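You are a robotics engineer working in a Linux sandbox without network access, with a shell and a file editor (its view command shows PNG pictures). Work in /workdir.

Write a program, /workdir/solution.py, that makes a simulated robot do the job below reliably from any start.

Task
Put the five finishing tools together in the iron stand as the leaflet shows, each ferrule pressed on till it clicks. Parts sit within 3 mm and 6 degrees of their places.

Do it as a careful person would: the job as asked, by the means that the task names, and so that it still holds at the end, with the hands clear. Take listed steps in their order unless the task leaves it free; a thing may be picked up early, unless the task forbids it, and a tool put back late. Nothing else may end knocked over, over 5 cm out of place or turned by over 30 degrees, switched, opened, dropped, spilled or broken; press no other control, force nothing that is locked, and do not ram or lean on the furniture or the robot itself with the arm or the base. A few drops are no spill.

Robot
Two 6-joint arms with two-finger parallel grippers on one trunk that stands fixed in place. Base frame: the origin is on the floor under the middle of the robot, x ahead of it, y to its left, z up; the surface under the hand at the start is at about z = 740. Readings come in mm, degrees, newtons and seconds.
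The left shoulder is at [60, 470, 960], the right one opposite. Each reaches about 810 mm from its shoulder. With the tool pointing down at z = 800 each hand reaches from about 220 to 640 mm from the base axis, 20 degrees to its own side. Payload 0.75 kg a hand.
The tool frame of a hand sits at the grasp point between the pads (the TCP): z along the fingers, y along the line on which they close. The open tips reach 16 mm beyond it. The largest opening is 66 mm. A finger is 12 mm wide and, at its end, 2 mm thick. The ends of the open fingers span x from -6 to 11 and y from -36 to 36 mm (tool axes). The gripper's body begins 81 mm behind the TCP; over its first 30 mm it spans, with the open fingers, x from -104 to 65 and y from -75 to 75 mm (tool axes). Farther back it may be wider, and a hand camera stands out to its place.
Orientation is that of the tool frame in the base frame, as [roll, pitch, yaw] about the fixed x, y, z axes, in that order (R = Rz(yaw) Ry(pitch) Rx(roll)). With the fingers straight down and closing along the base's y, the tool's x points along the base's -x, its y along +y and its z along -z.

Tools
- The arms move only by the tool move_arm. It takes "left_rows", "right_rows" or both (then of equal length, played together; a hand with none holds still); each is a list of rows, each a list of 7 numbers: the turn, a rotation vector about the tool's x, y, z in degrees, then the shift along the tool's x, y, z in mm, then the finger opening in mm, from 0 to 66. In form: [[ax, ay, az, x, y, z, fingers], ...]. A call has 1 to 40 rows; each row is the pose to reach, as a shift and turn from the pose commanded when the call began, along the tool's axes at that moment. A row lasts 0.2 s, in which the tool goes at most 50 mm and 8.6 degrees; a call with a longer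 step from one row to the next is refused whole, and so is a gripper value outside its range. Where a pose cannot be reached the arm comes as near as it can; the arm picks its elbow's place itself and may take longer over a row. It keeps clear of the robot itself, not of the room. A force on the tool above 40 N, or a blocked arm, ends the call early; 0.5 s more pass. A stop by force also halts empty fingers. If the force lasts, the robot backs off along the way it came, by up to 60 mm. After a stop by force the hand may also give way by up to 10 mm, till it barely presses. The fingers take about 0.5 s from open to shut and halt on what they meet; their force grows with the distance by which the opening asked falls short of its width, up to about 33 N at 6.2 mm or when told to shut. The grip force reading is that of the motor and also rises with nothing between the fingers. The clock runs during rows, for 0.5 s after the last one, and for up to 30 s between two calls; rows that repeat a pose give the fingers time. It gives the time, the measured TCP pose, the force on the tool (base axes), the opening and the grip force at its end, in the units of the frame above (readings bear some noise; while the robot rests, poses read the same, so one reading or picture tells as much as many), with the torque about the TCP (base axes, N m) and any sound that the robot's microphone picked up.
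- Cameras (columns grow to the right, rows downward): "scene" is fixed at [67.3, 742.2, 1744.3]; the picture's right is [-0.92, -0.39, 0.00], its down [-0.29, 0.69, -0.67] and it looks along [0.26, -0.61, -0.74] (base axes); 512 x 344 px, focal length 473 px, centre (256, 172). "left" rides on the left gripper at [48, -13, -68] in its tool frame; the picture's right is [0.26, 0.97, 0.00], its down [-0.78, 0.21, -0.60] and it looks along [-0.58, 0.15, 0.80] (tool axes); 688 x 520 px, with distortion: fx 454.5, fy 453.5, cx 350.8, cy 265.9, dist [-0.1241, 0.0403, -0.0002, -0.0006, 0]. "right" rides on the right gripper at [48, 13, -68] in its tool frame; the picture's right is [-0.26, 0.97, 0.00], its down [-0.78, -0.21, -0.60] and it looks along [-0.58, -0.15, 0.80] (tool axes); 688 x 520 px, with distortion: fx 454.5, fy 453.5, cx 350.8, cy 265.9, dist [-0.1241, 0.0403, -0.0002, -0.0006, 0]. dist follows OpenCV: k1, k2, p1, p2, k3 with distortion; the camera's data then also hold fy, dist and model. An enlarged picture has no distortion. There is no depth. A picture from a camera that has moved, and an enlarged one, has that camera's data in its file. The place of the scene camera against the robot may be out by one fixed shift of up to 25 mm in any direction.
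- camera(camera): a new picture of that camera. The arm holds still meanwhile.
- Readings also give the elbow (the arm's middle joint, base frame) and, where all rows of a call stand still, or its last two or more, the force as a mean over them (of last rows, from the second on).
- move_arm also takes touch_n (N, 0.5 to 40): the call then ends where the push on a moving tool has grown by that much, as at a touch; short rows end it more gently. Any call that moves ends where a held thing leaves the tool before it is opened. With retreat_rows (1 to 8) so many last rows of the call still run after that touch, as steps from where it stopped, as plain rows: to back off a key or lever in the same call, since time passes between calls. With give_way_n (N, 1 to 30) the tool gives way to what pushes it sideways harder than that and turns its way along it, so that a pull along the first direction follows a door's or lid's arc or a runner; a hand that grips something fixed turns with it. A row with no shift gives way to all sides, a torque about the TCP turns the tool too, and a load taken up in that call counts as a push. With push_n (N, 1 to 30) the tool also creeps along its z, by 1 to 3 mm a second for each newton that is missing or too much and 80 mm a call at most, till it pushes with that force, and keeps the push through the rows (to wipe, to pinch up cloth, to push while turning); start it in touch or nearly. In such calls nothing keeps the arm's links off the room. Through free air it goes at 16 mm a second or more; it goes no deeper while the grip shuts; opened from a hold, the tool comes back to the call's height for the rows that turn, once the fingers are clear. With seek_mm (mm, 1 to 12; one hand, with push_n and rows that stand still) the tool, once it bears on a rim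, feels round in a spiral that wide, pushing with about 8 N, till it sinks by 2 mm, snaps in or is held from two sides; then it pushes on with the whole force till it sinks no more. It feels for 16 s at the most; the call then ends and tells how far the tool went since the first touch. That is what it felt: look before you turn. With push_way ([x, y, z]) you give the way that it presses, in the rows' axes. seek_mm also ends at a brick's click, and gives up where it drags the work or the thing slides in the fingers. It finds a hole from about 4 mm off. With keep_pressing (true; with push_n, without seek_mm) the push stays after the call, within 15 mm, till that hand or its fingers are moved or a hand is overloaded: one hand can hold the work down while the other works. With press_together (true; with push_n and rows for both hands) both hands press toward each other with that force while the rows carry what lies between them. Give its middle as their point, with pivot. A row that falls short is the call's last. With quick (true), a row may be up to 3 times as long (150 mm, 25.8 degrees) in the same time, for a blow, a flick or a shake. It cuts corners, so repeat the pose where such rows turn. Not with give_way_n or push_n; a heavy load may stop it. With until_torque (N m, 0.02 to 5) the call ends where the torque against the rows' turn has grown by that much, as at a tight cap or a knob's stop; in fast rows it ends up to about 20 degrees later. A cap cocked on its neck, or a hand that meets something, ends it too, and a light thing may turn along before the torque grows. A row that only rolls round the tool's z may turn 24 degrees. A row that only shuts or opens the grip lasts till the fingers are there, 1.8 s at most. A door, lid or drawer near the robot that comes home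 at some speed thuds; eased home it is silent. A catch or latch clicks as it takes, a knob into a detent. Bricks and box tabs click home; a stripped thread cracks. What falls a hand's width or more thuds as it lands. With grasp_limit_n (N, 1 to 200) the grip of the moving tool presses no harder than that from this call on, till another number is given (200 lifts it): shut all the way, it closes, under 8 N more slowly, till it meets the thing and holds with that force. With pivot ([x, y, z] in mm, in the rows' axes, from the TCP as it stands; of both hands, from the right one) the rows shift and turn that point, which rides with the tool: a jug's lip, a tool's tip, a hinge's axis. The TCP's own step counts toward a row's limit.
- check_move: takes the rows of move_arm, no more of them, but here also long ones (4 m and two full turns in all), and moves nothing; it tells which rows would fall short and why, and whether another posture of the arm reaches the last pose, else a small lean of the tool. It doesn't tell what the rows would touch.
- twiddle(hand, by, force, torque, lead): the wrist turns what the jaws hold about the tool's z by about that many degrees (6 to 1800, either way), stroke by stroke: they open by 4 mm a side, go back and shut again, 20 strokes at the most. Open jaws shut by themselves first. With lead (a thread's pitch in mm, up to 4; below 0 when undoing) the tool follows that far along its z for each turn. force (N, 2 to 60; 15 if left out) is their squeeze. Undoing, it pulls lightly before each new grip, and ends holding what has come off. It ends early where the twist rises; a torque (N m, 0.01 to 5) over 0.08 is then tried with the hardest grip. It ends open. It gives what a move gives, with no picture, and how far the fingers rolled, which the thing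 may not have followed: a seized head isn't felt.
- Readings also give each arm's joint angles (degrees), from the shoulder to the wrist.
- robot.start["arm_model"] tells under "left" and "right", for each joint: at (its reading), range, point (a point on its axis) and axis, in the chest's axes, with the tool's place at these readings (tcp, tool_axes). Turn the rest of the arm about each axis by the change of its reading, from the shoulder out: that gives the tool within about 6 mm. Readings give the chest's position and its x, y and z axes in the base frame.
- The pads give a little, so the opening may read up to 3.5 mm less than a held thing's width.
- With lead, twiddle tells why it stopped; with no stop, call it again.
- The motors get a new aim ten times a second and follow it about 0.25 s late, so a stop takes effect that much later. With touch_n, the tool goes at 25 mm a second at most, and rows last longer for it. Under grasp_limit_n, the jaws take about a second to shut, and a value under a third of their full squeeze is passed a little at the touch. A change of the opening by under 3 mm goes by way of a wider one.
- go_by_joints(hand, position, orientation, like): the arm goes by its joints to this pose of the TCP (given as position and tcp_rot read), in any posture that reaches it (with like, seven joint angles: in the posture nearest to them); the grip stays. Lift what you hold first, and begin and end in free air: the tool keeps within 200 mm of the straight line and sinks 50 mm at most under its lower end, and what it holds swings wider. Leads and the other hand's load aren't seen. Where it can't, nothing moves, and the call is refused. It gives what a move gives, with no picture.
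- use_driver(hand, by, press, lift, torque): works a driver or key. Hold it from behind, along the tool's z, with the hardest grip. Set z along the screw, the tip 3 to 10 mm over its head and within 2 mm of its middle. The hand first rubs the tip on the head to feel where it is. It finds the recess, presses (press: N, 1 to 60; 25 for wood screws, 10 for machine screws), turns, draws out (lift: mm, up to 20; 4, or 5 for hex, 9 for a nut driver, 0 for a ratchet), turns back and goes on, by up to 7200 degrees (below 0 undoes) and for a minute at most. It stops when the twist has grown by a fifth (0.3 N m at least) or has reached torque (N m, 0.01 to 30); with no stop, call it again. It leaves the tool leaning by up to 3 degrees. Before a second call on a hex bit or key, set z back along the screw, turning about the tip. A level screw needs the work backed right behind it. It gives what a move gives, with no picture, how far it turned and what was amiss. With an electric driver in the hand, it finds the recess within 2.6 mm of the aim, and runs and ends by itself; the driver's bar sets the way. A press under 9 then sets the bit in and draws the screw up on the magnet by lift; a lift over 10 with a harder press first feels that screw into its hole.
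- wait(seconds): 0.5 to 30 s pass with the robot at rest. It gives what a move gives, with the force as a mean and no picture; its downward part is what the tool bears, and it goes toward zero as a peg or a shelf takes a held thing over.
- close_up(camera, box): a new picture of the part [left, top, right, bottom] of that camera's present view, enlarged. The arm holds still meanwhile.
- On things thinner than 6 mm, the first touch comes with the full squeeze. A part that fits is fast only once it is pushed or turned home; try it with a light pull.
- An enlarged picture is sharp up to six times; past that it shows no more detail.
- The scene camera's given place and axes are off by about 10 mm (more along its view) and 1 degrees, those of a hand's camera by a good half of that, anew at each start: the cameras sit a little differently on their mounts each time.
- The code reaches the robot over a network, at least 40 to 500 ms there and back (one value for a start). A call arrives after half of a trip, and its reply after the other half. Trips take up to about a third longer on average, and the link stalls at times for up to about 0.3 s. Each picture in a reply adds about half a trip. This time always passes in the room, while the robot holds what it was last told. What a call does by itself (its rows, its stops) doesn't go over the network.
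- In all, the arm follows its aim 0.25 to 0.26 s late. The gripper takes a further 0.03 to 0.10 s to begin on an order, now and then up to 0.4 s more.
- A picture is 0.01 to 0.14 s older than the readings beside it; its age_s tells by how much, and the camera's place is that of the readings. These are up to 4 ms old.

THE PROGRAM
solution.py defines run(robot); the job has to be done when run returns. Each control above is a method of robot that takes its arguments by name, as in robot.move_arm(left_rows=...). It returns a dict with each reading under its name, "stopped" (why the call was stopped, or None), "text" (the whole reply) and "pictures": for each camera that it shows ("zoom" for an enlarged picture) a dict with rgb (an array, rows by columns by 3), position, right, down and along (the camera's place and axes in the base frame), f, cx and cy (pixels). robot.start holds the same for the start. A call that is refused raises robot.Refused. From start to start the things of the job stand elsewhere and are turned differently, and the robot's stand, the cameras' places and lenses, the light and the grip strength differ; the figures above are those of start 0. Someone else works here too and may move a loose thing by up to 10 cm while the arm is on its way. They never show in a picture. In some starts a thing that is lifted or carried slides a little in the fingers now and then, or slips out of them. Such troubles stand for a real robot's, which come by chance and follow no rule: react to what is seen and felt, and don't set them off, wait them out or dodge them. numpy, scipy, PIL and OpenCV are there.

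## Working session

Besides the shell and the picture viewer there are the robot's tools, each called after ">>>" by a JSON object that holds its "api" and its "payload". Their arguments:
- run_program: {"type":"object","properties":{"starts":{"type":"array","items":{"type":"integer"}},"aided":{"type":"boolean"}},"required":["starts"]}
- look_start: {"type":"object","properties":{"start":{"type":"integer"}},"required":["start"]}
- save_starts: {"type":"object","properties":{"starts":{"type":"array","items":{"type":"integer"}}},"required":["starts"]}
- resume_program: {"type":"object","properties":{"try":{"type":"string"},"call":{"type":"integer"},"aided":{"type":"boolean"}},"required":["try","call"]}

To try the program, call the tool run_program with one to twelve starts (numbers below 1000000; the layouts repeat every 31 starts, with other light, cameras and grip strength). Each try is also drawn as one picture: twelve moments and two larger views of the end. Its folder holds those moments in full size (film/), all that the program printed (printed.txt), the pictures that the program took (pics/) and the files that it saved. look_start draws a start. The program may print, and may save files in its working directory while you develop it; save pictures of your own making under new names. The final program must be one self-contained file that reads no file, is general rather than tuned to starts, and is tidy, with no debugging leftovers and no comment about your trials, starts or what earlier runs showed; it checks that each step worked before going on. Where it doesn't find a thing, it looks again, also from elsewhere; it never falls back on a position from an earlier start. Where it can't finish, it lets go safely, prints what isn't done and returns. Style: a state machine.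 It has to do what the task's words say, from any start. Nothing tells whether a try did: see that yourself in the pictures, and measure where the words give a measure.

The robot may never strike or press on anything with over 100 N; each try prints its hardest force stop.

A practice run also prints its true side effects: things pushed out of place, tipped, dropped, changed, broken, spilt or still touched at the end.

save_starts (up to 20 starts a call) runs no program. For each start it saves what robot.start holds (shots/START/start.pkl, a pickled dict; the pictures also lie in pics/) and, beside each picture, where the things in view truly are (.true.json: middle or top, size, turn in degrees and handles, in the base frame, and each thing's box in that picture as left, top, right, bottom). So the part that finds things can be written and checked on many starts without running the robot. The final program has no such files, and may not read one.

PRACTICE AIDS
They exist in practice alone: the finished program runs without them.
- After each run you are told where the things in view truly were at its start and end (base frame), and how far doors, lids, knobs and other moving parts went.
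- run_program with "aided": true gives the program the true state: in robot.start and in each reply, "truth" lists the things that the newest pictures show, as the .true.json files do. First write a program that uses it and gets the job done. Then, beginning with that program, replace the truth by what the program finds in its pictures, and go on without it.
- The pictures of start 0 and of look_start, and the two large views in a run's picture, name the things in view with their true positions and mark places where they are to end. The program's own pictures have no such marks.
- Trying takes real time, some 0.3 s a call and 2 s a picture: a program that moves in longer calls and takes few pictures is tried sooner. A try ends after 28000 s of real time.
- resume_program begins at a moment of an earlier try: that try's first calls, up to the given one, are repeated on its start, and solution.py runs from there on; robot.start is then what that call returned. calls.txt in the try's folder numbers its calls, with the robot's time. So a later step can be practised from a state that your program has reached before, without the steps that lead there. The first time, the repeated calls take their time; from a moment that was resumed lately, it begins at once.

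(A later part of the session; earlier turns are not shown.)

View /workdir/tmp/s213.png

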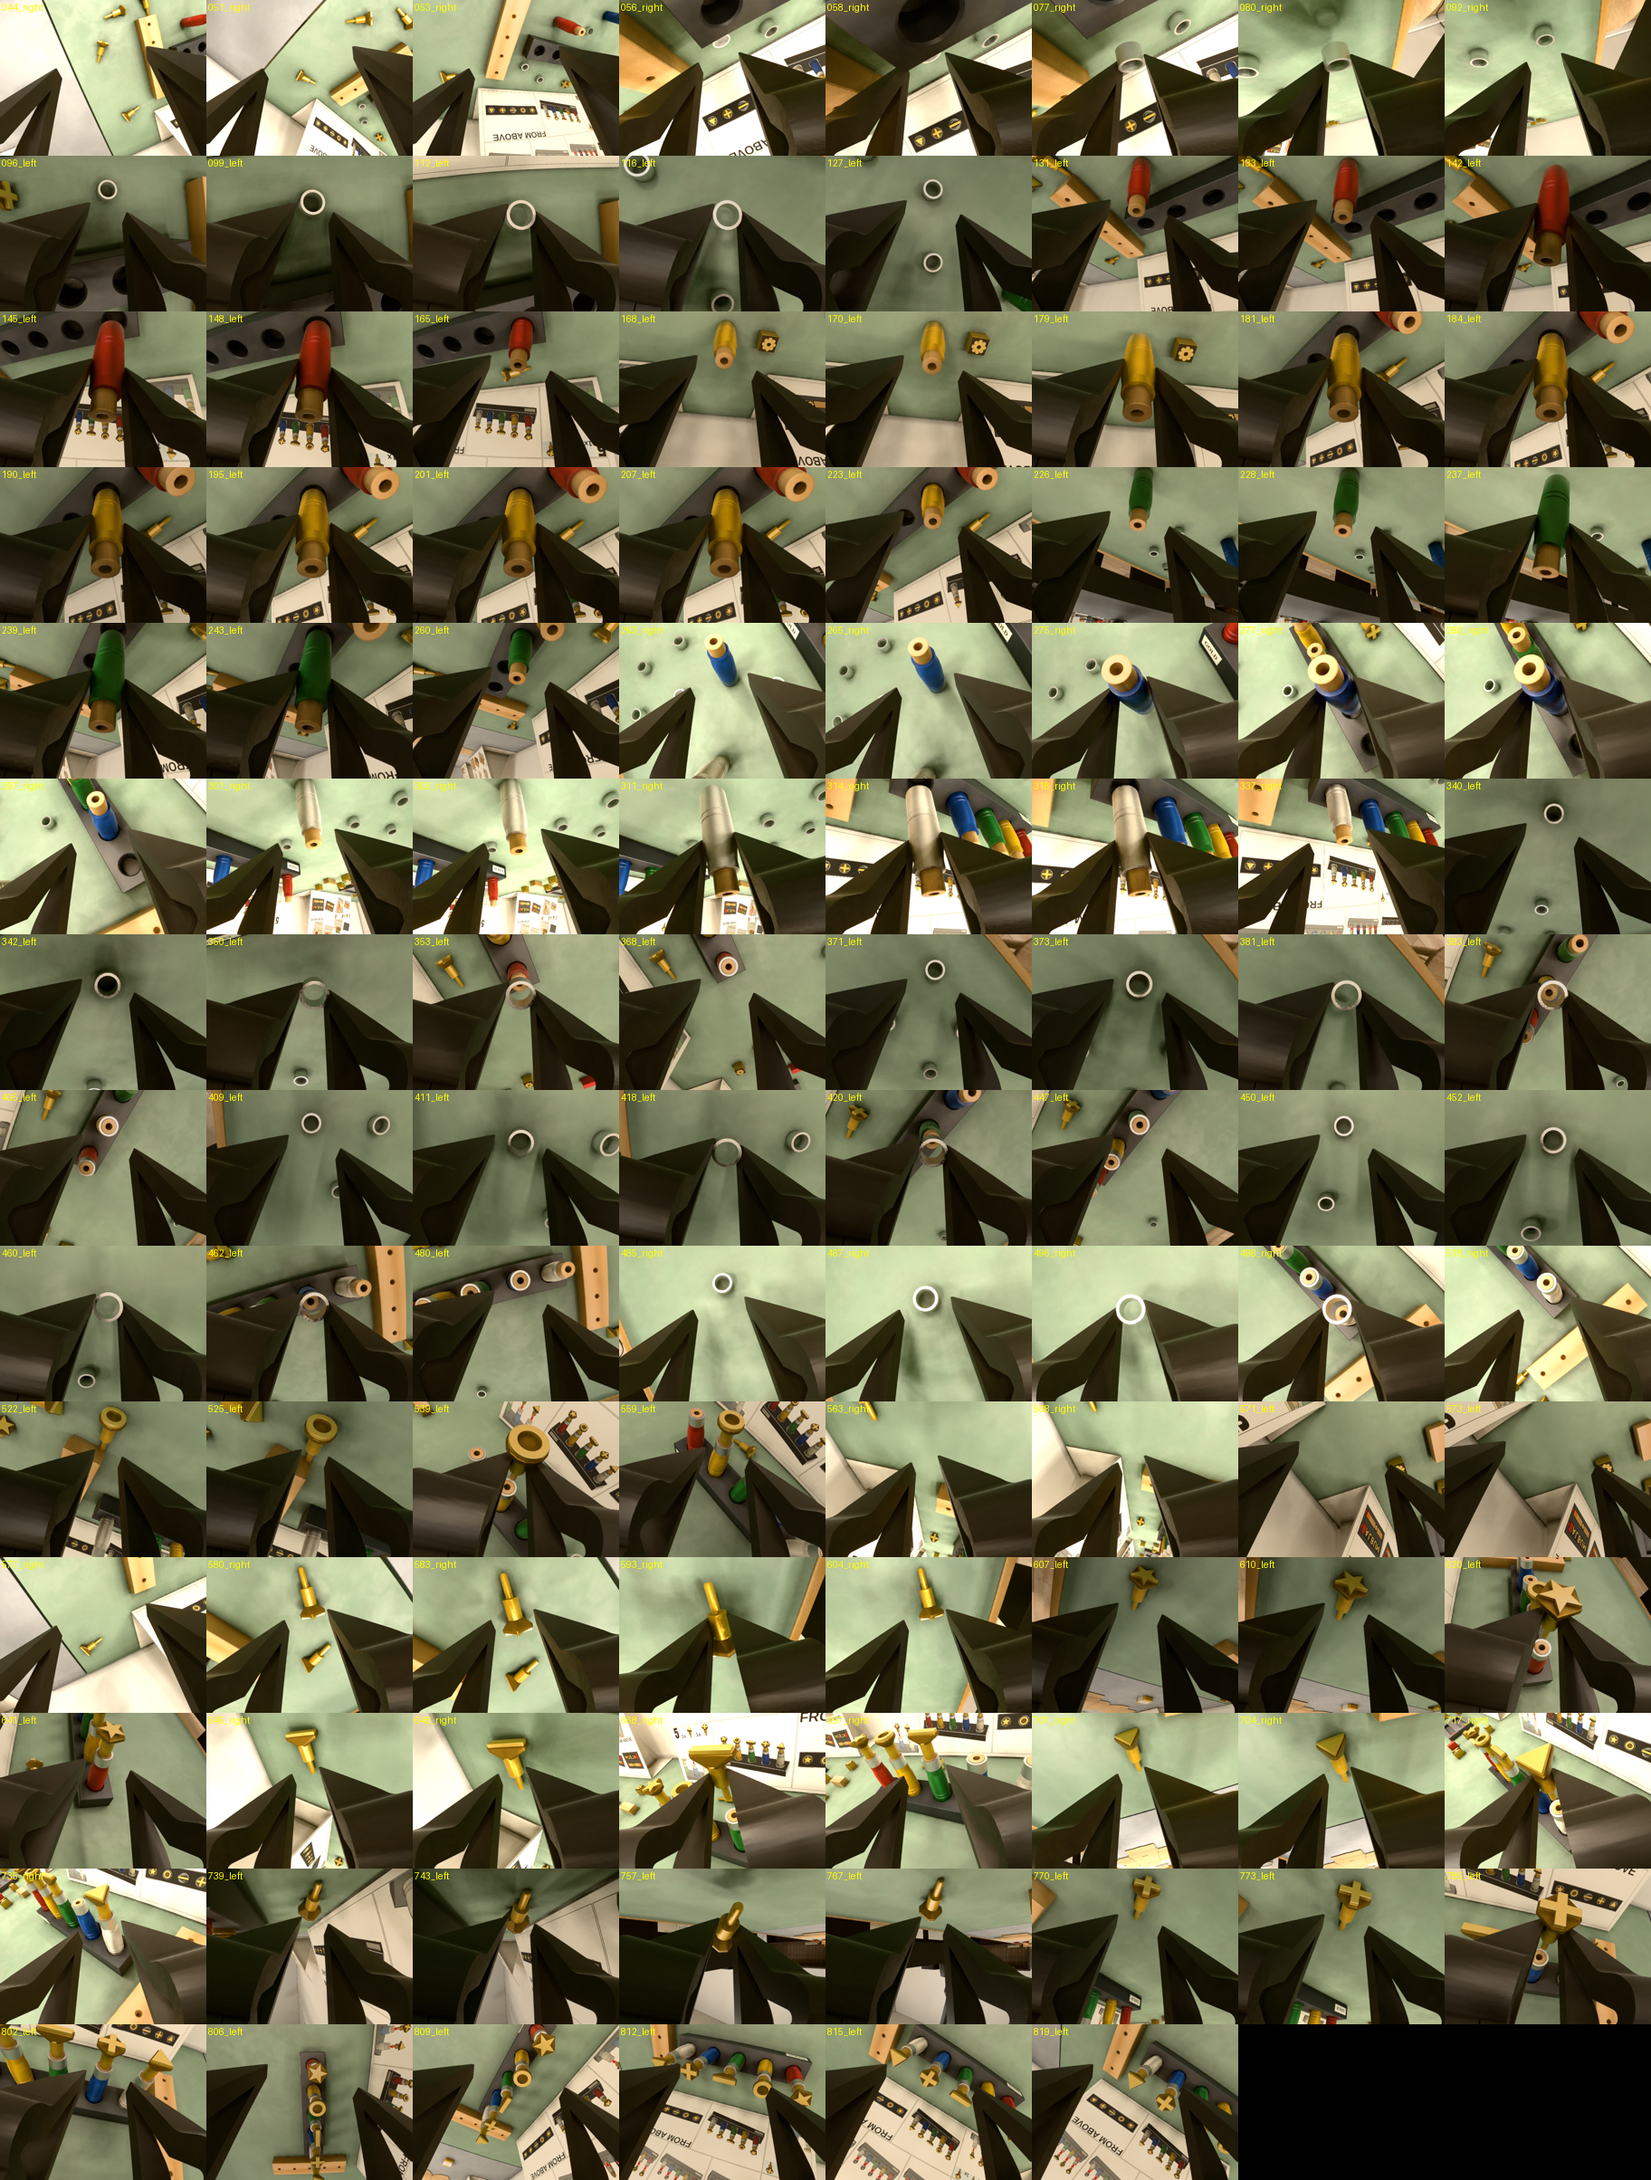

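View /workdir/tmp/s221.png

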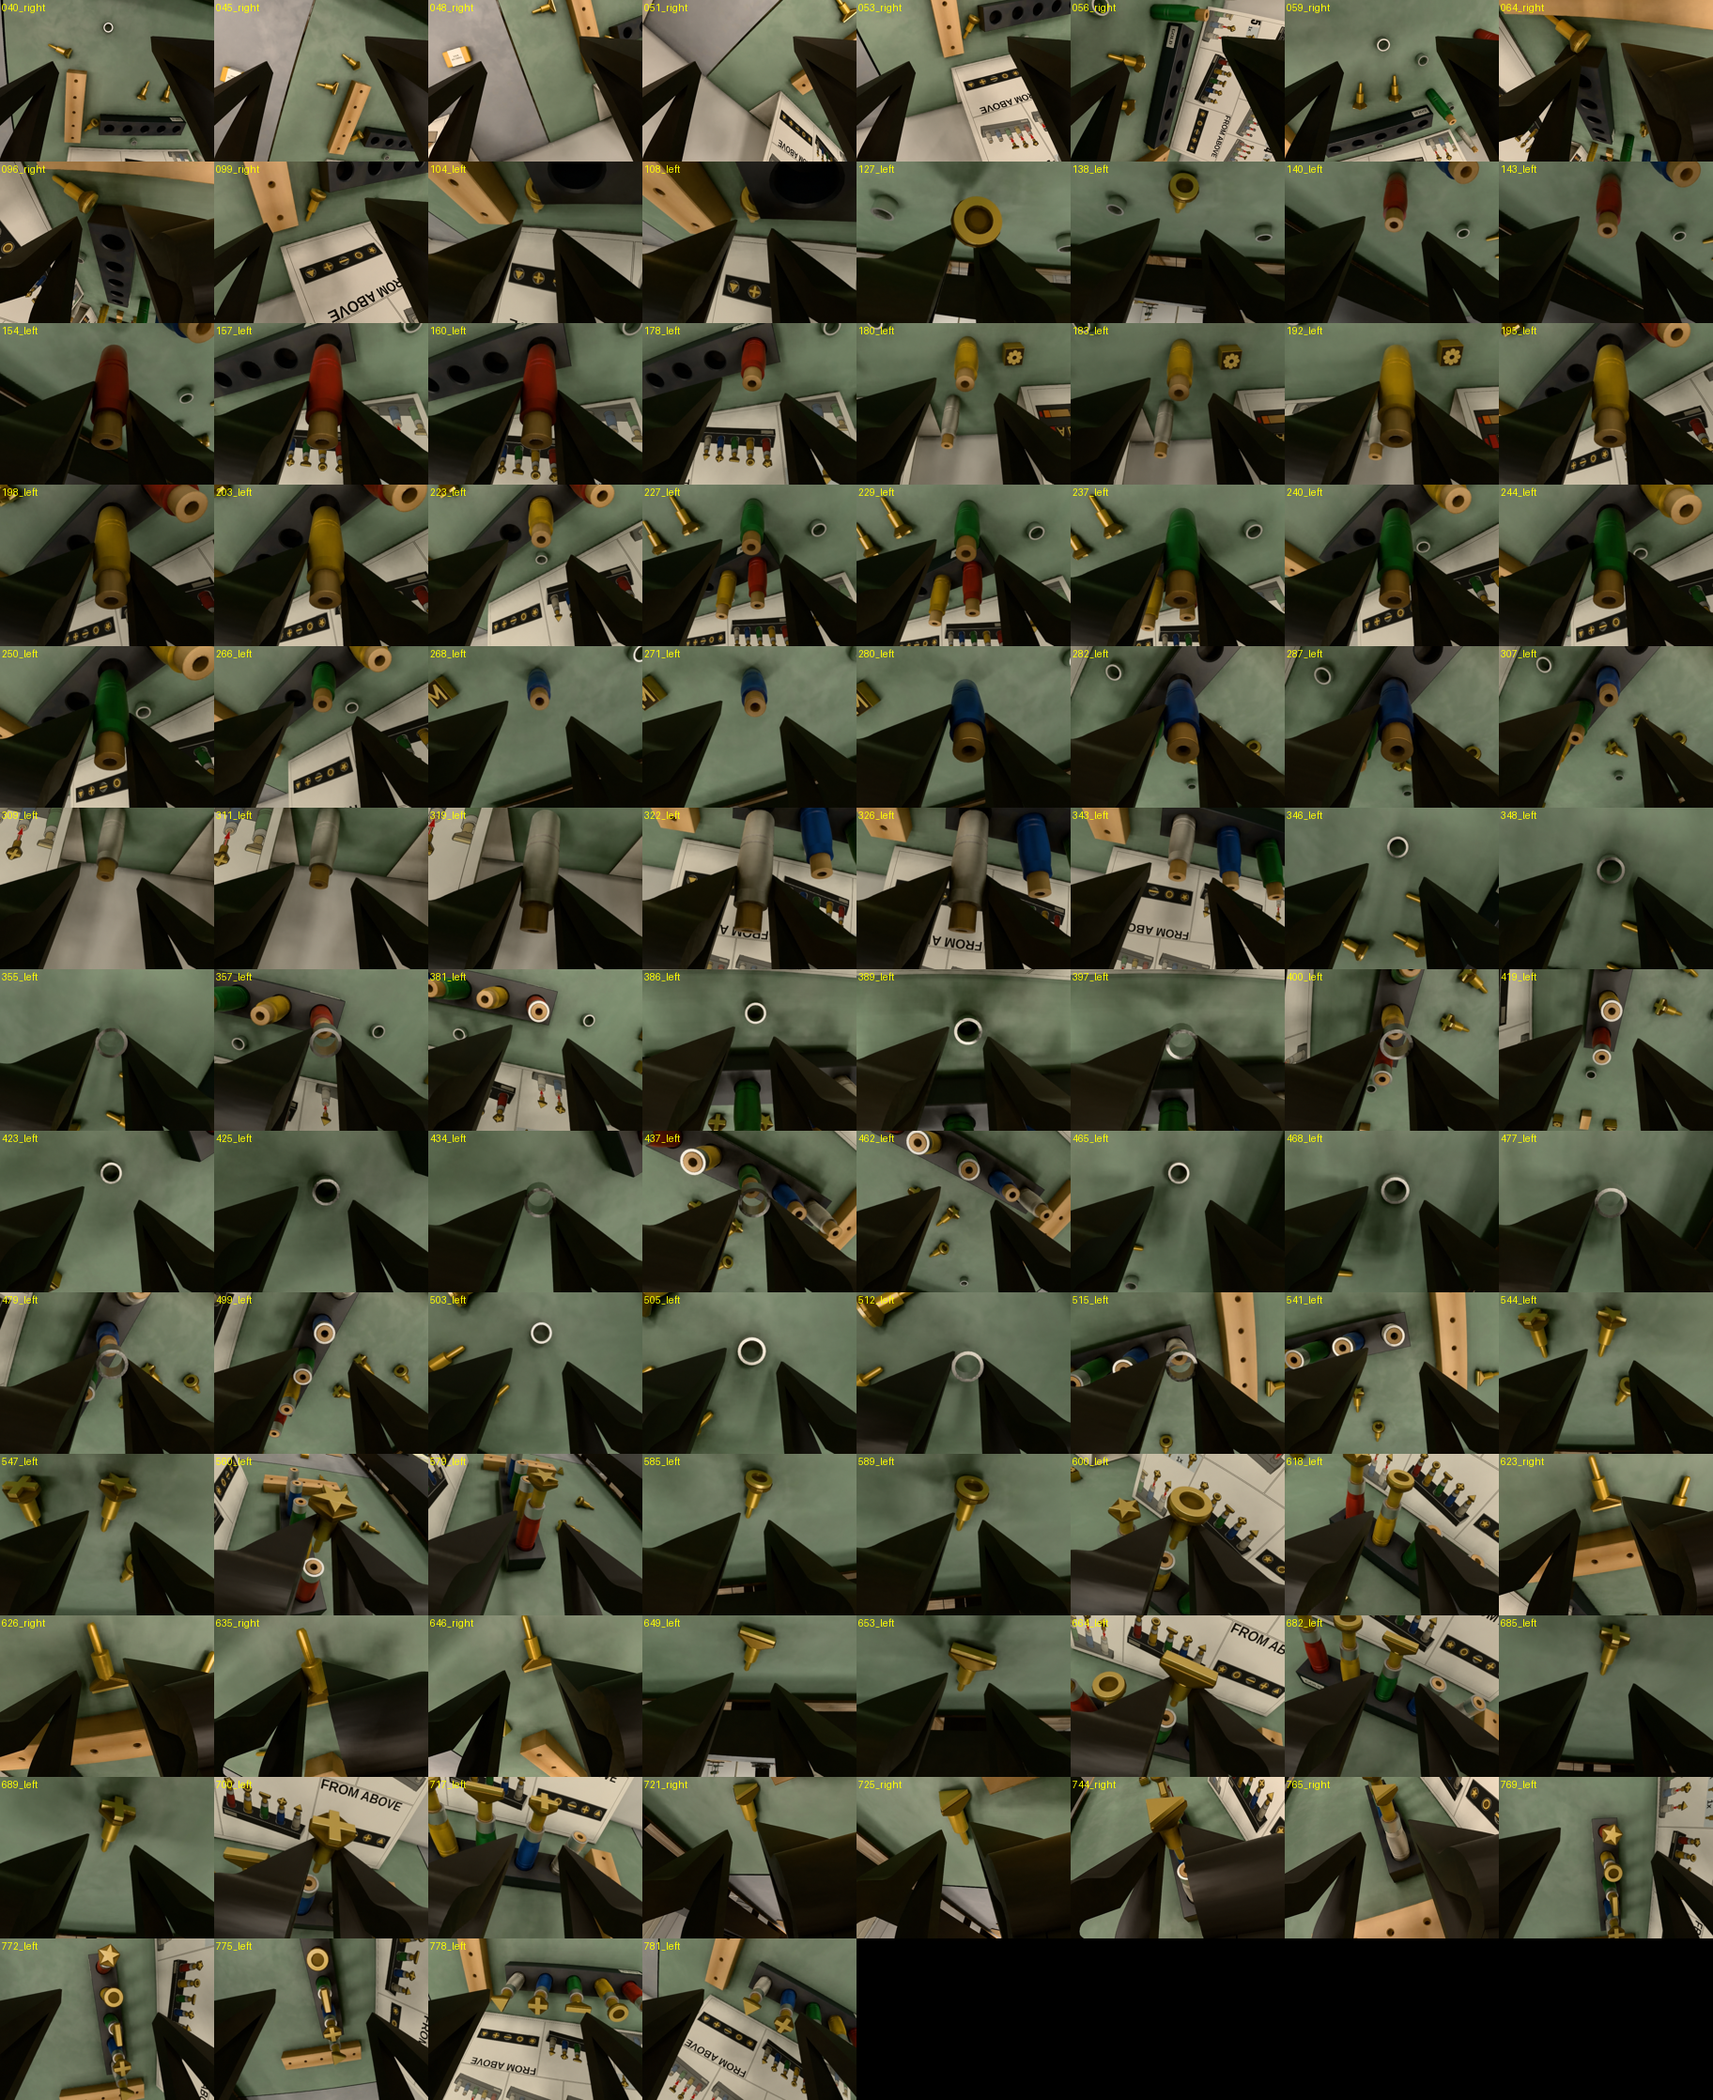

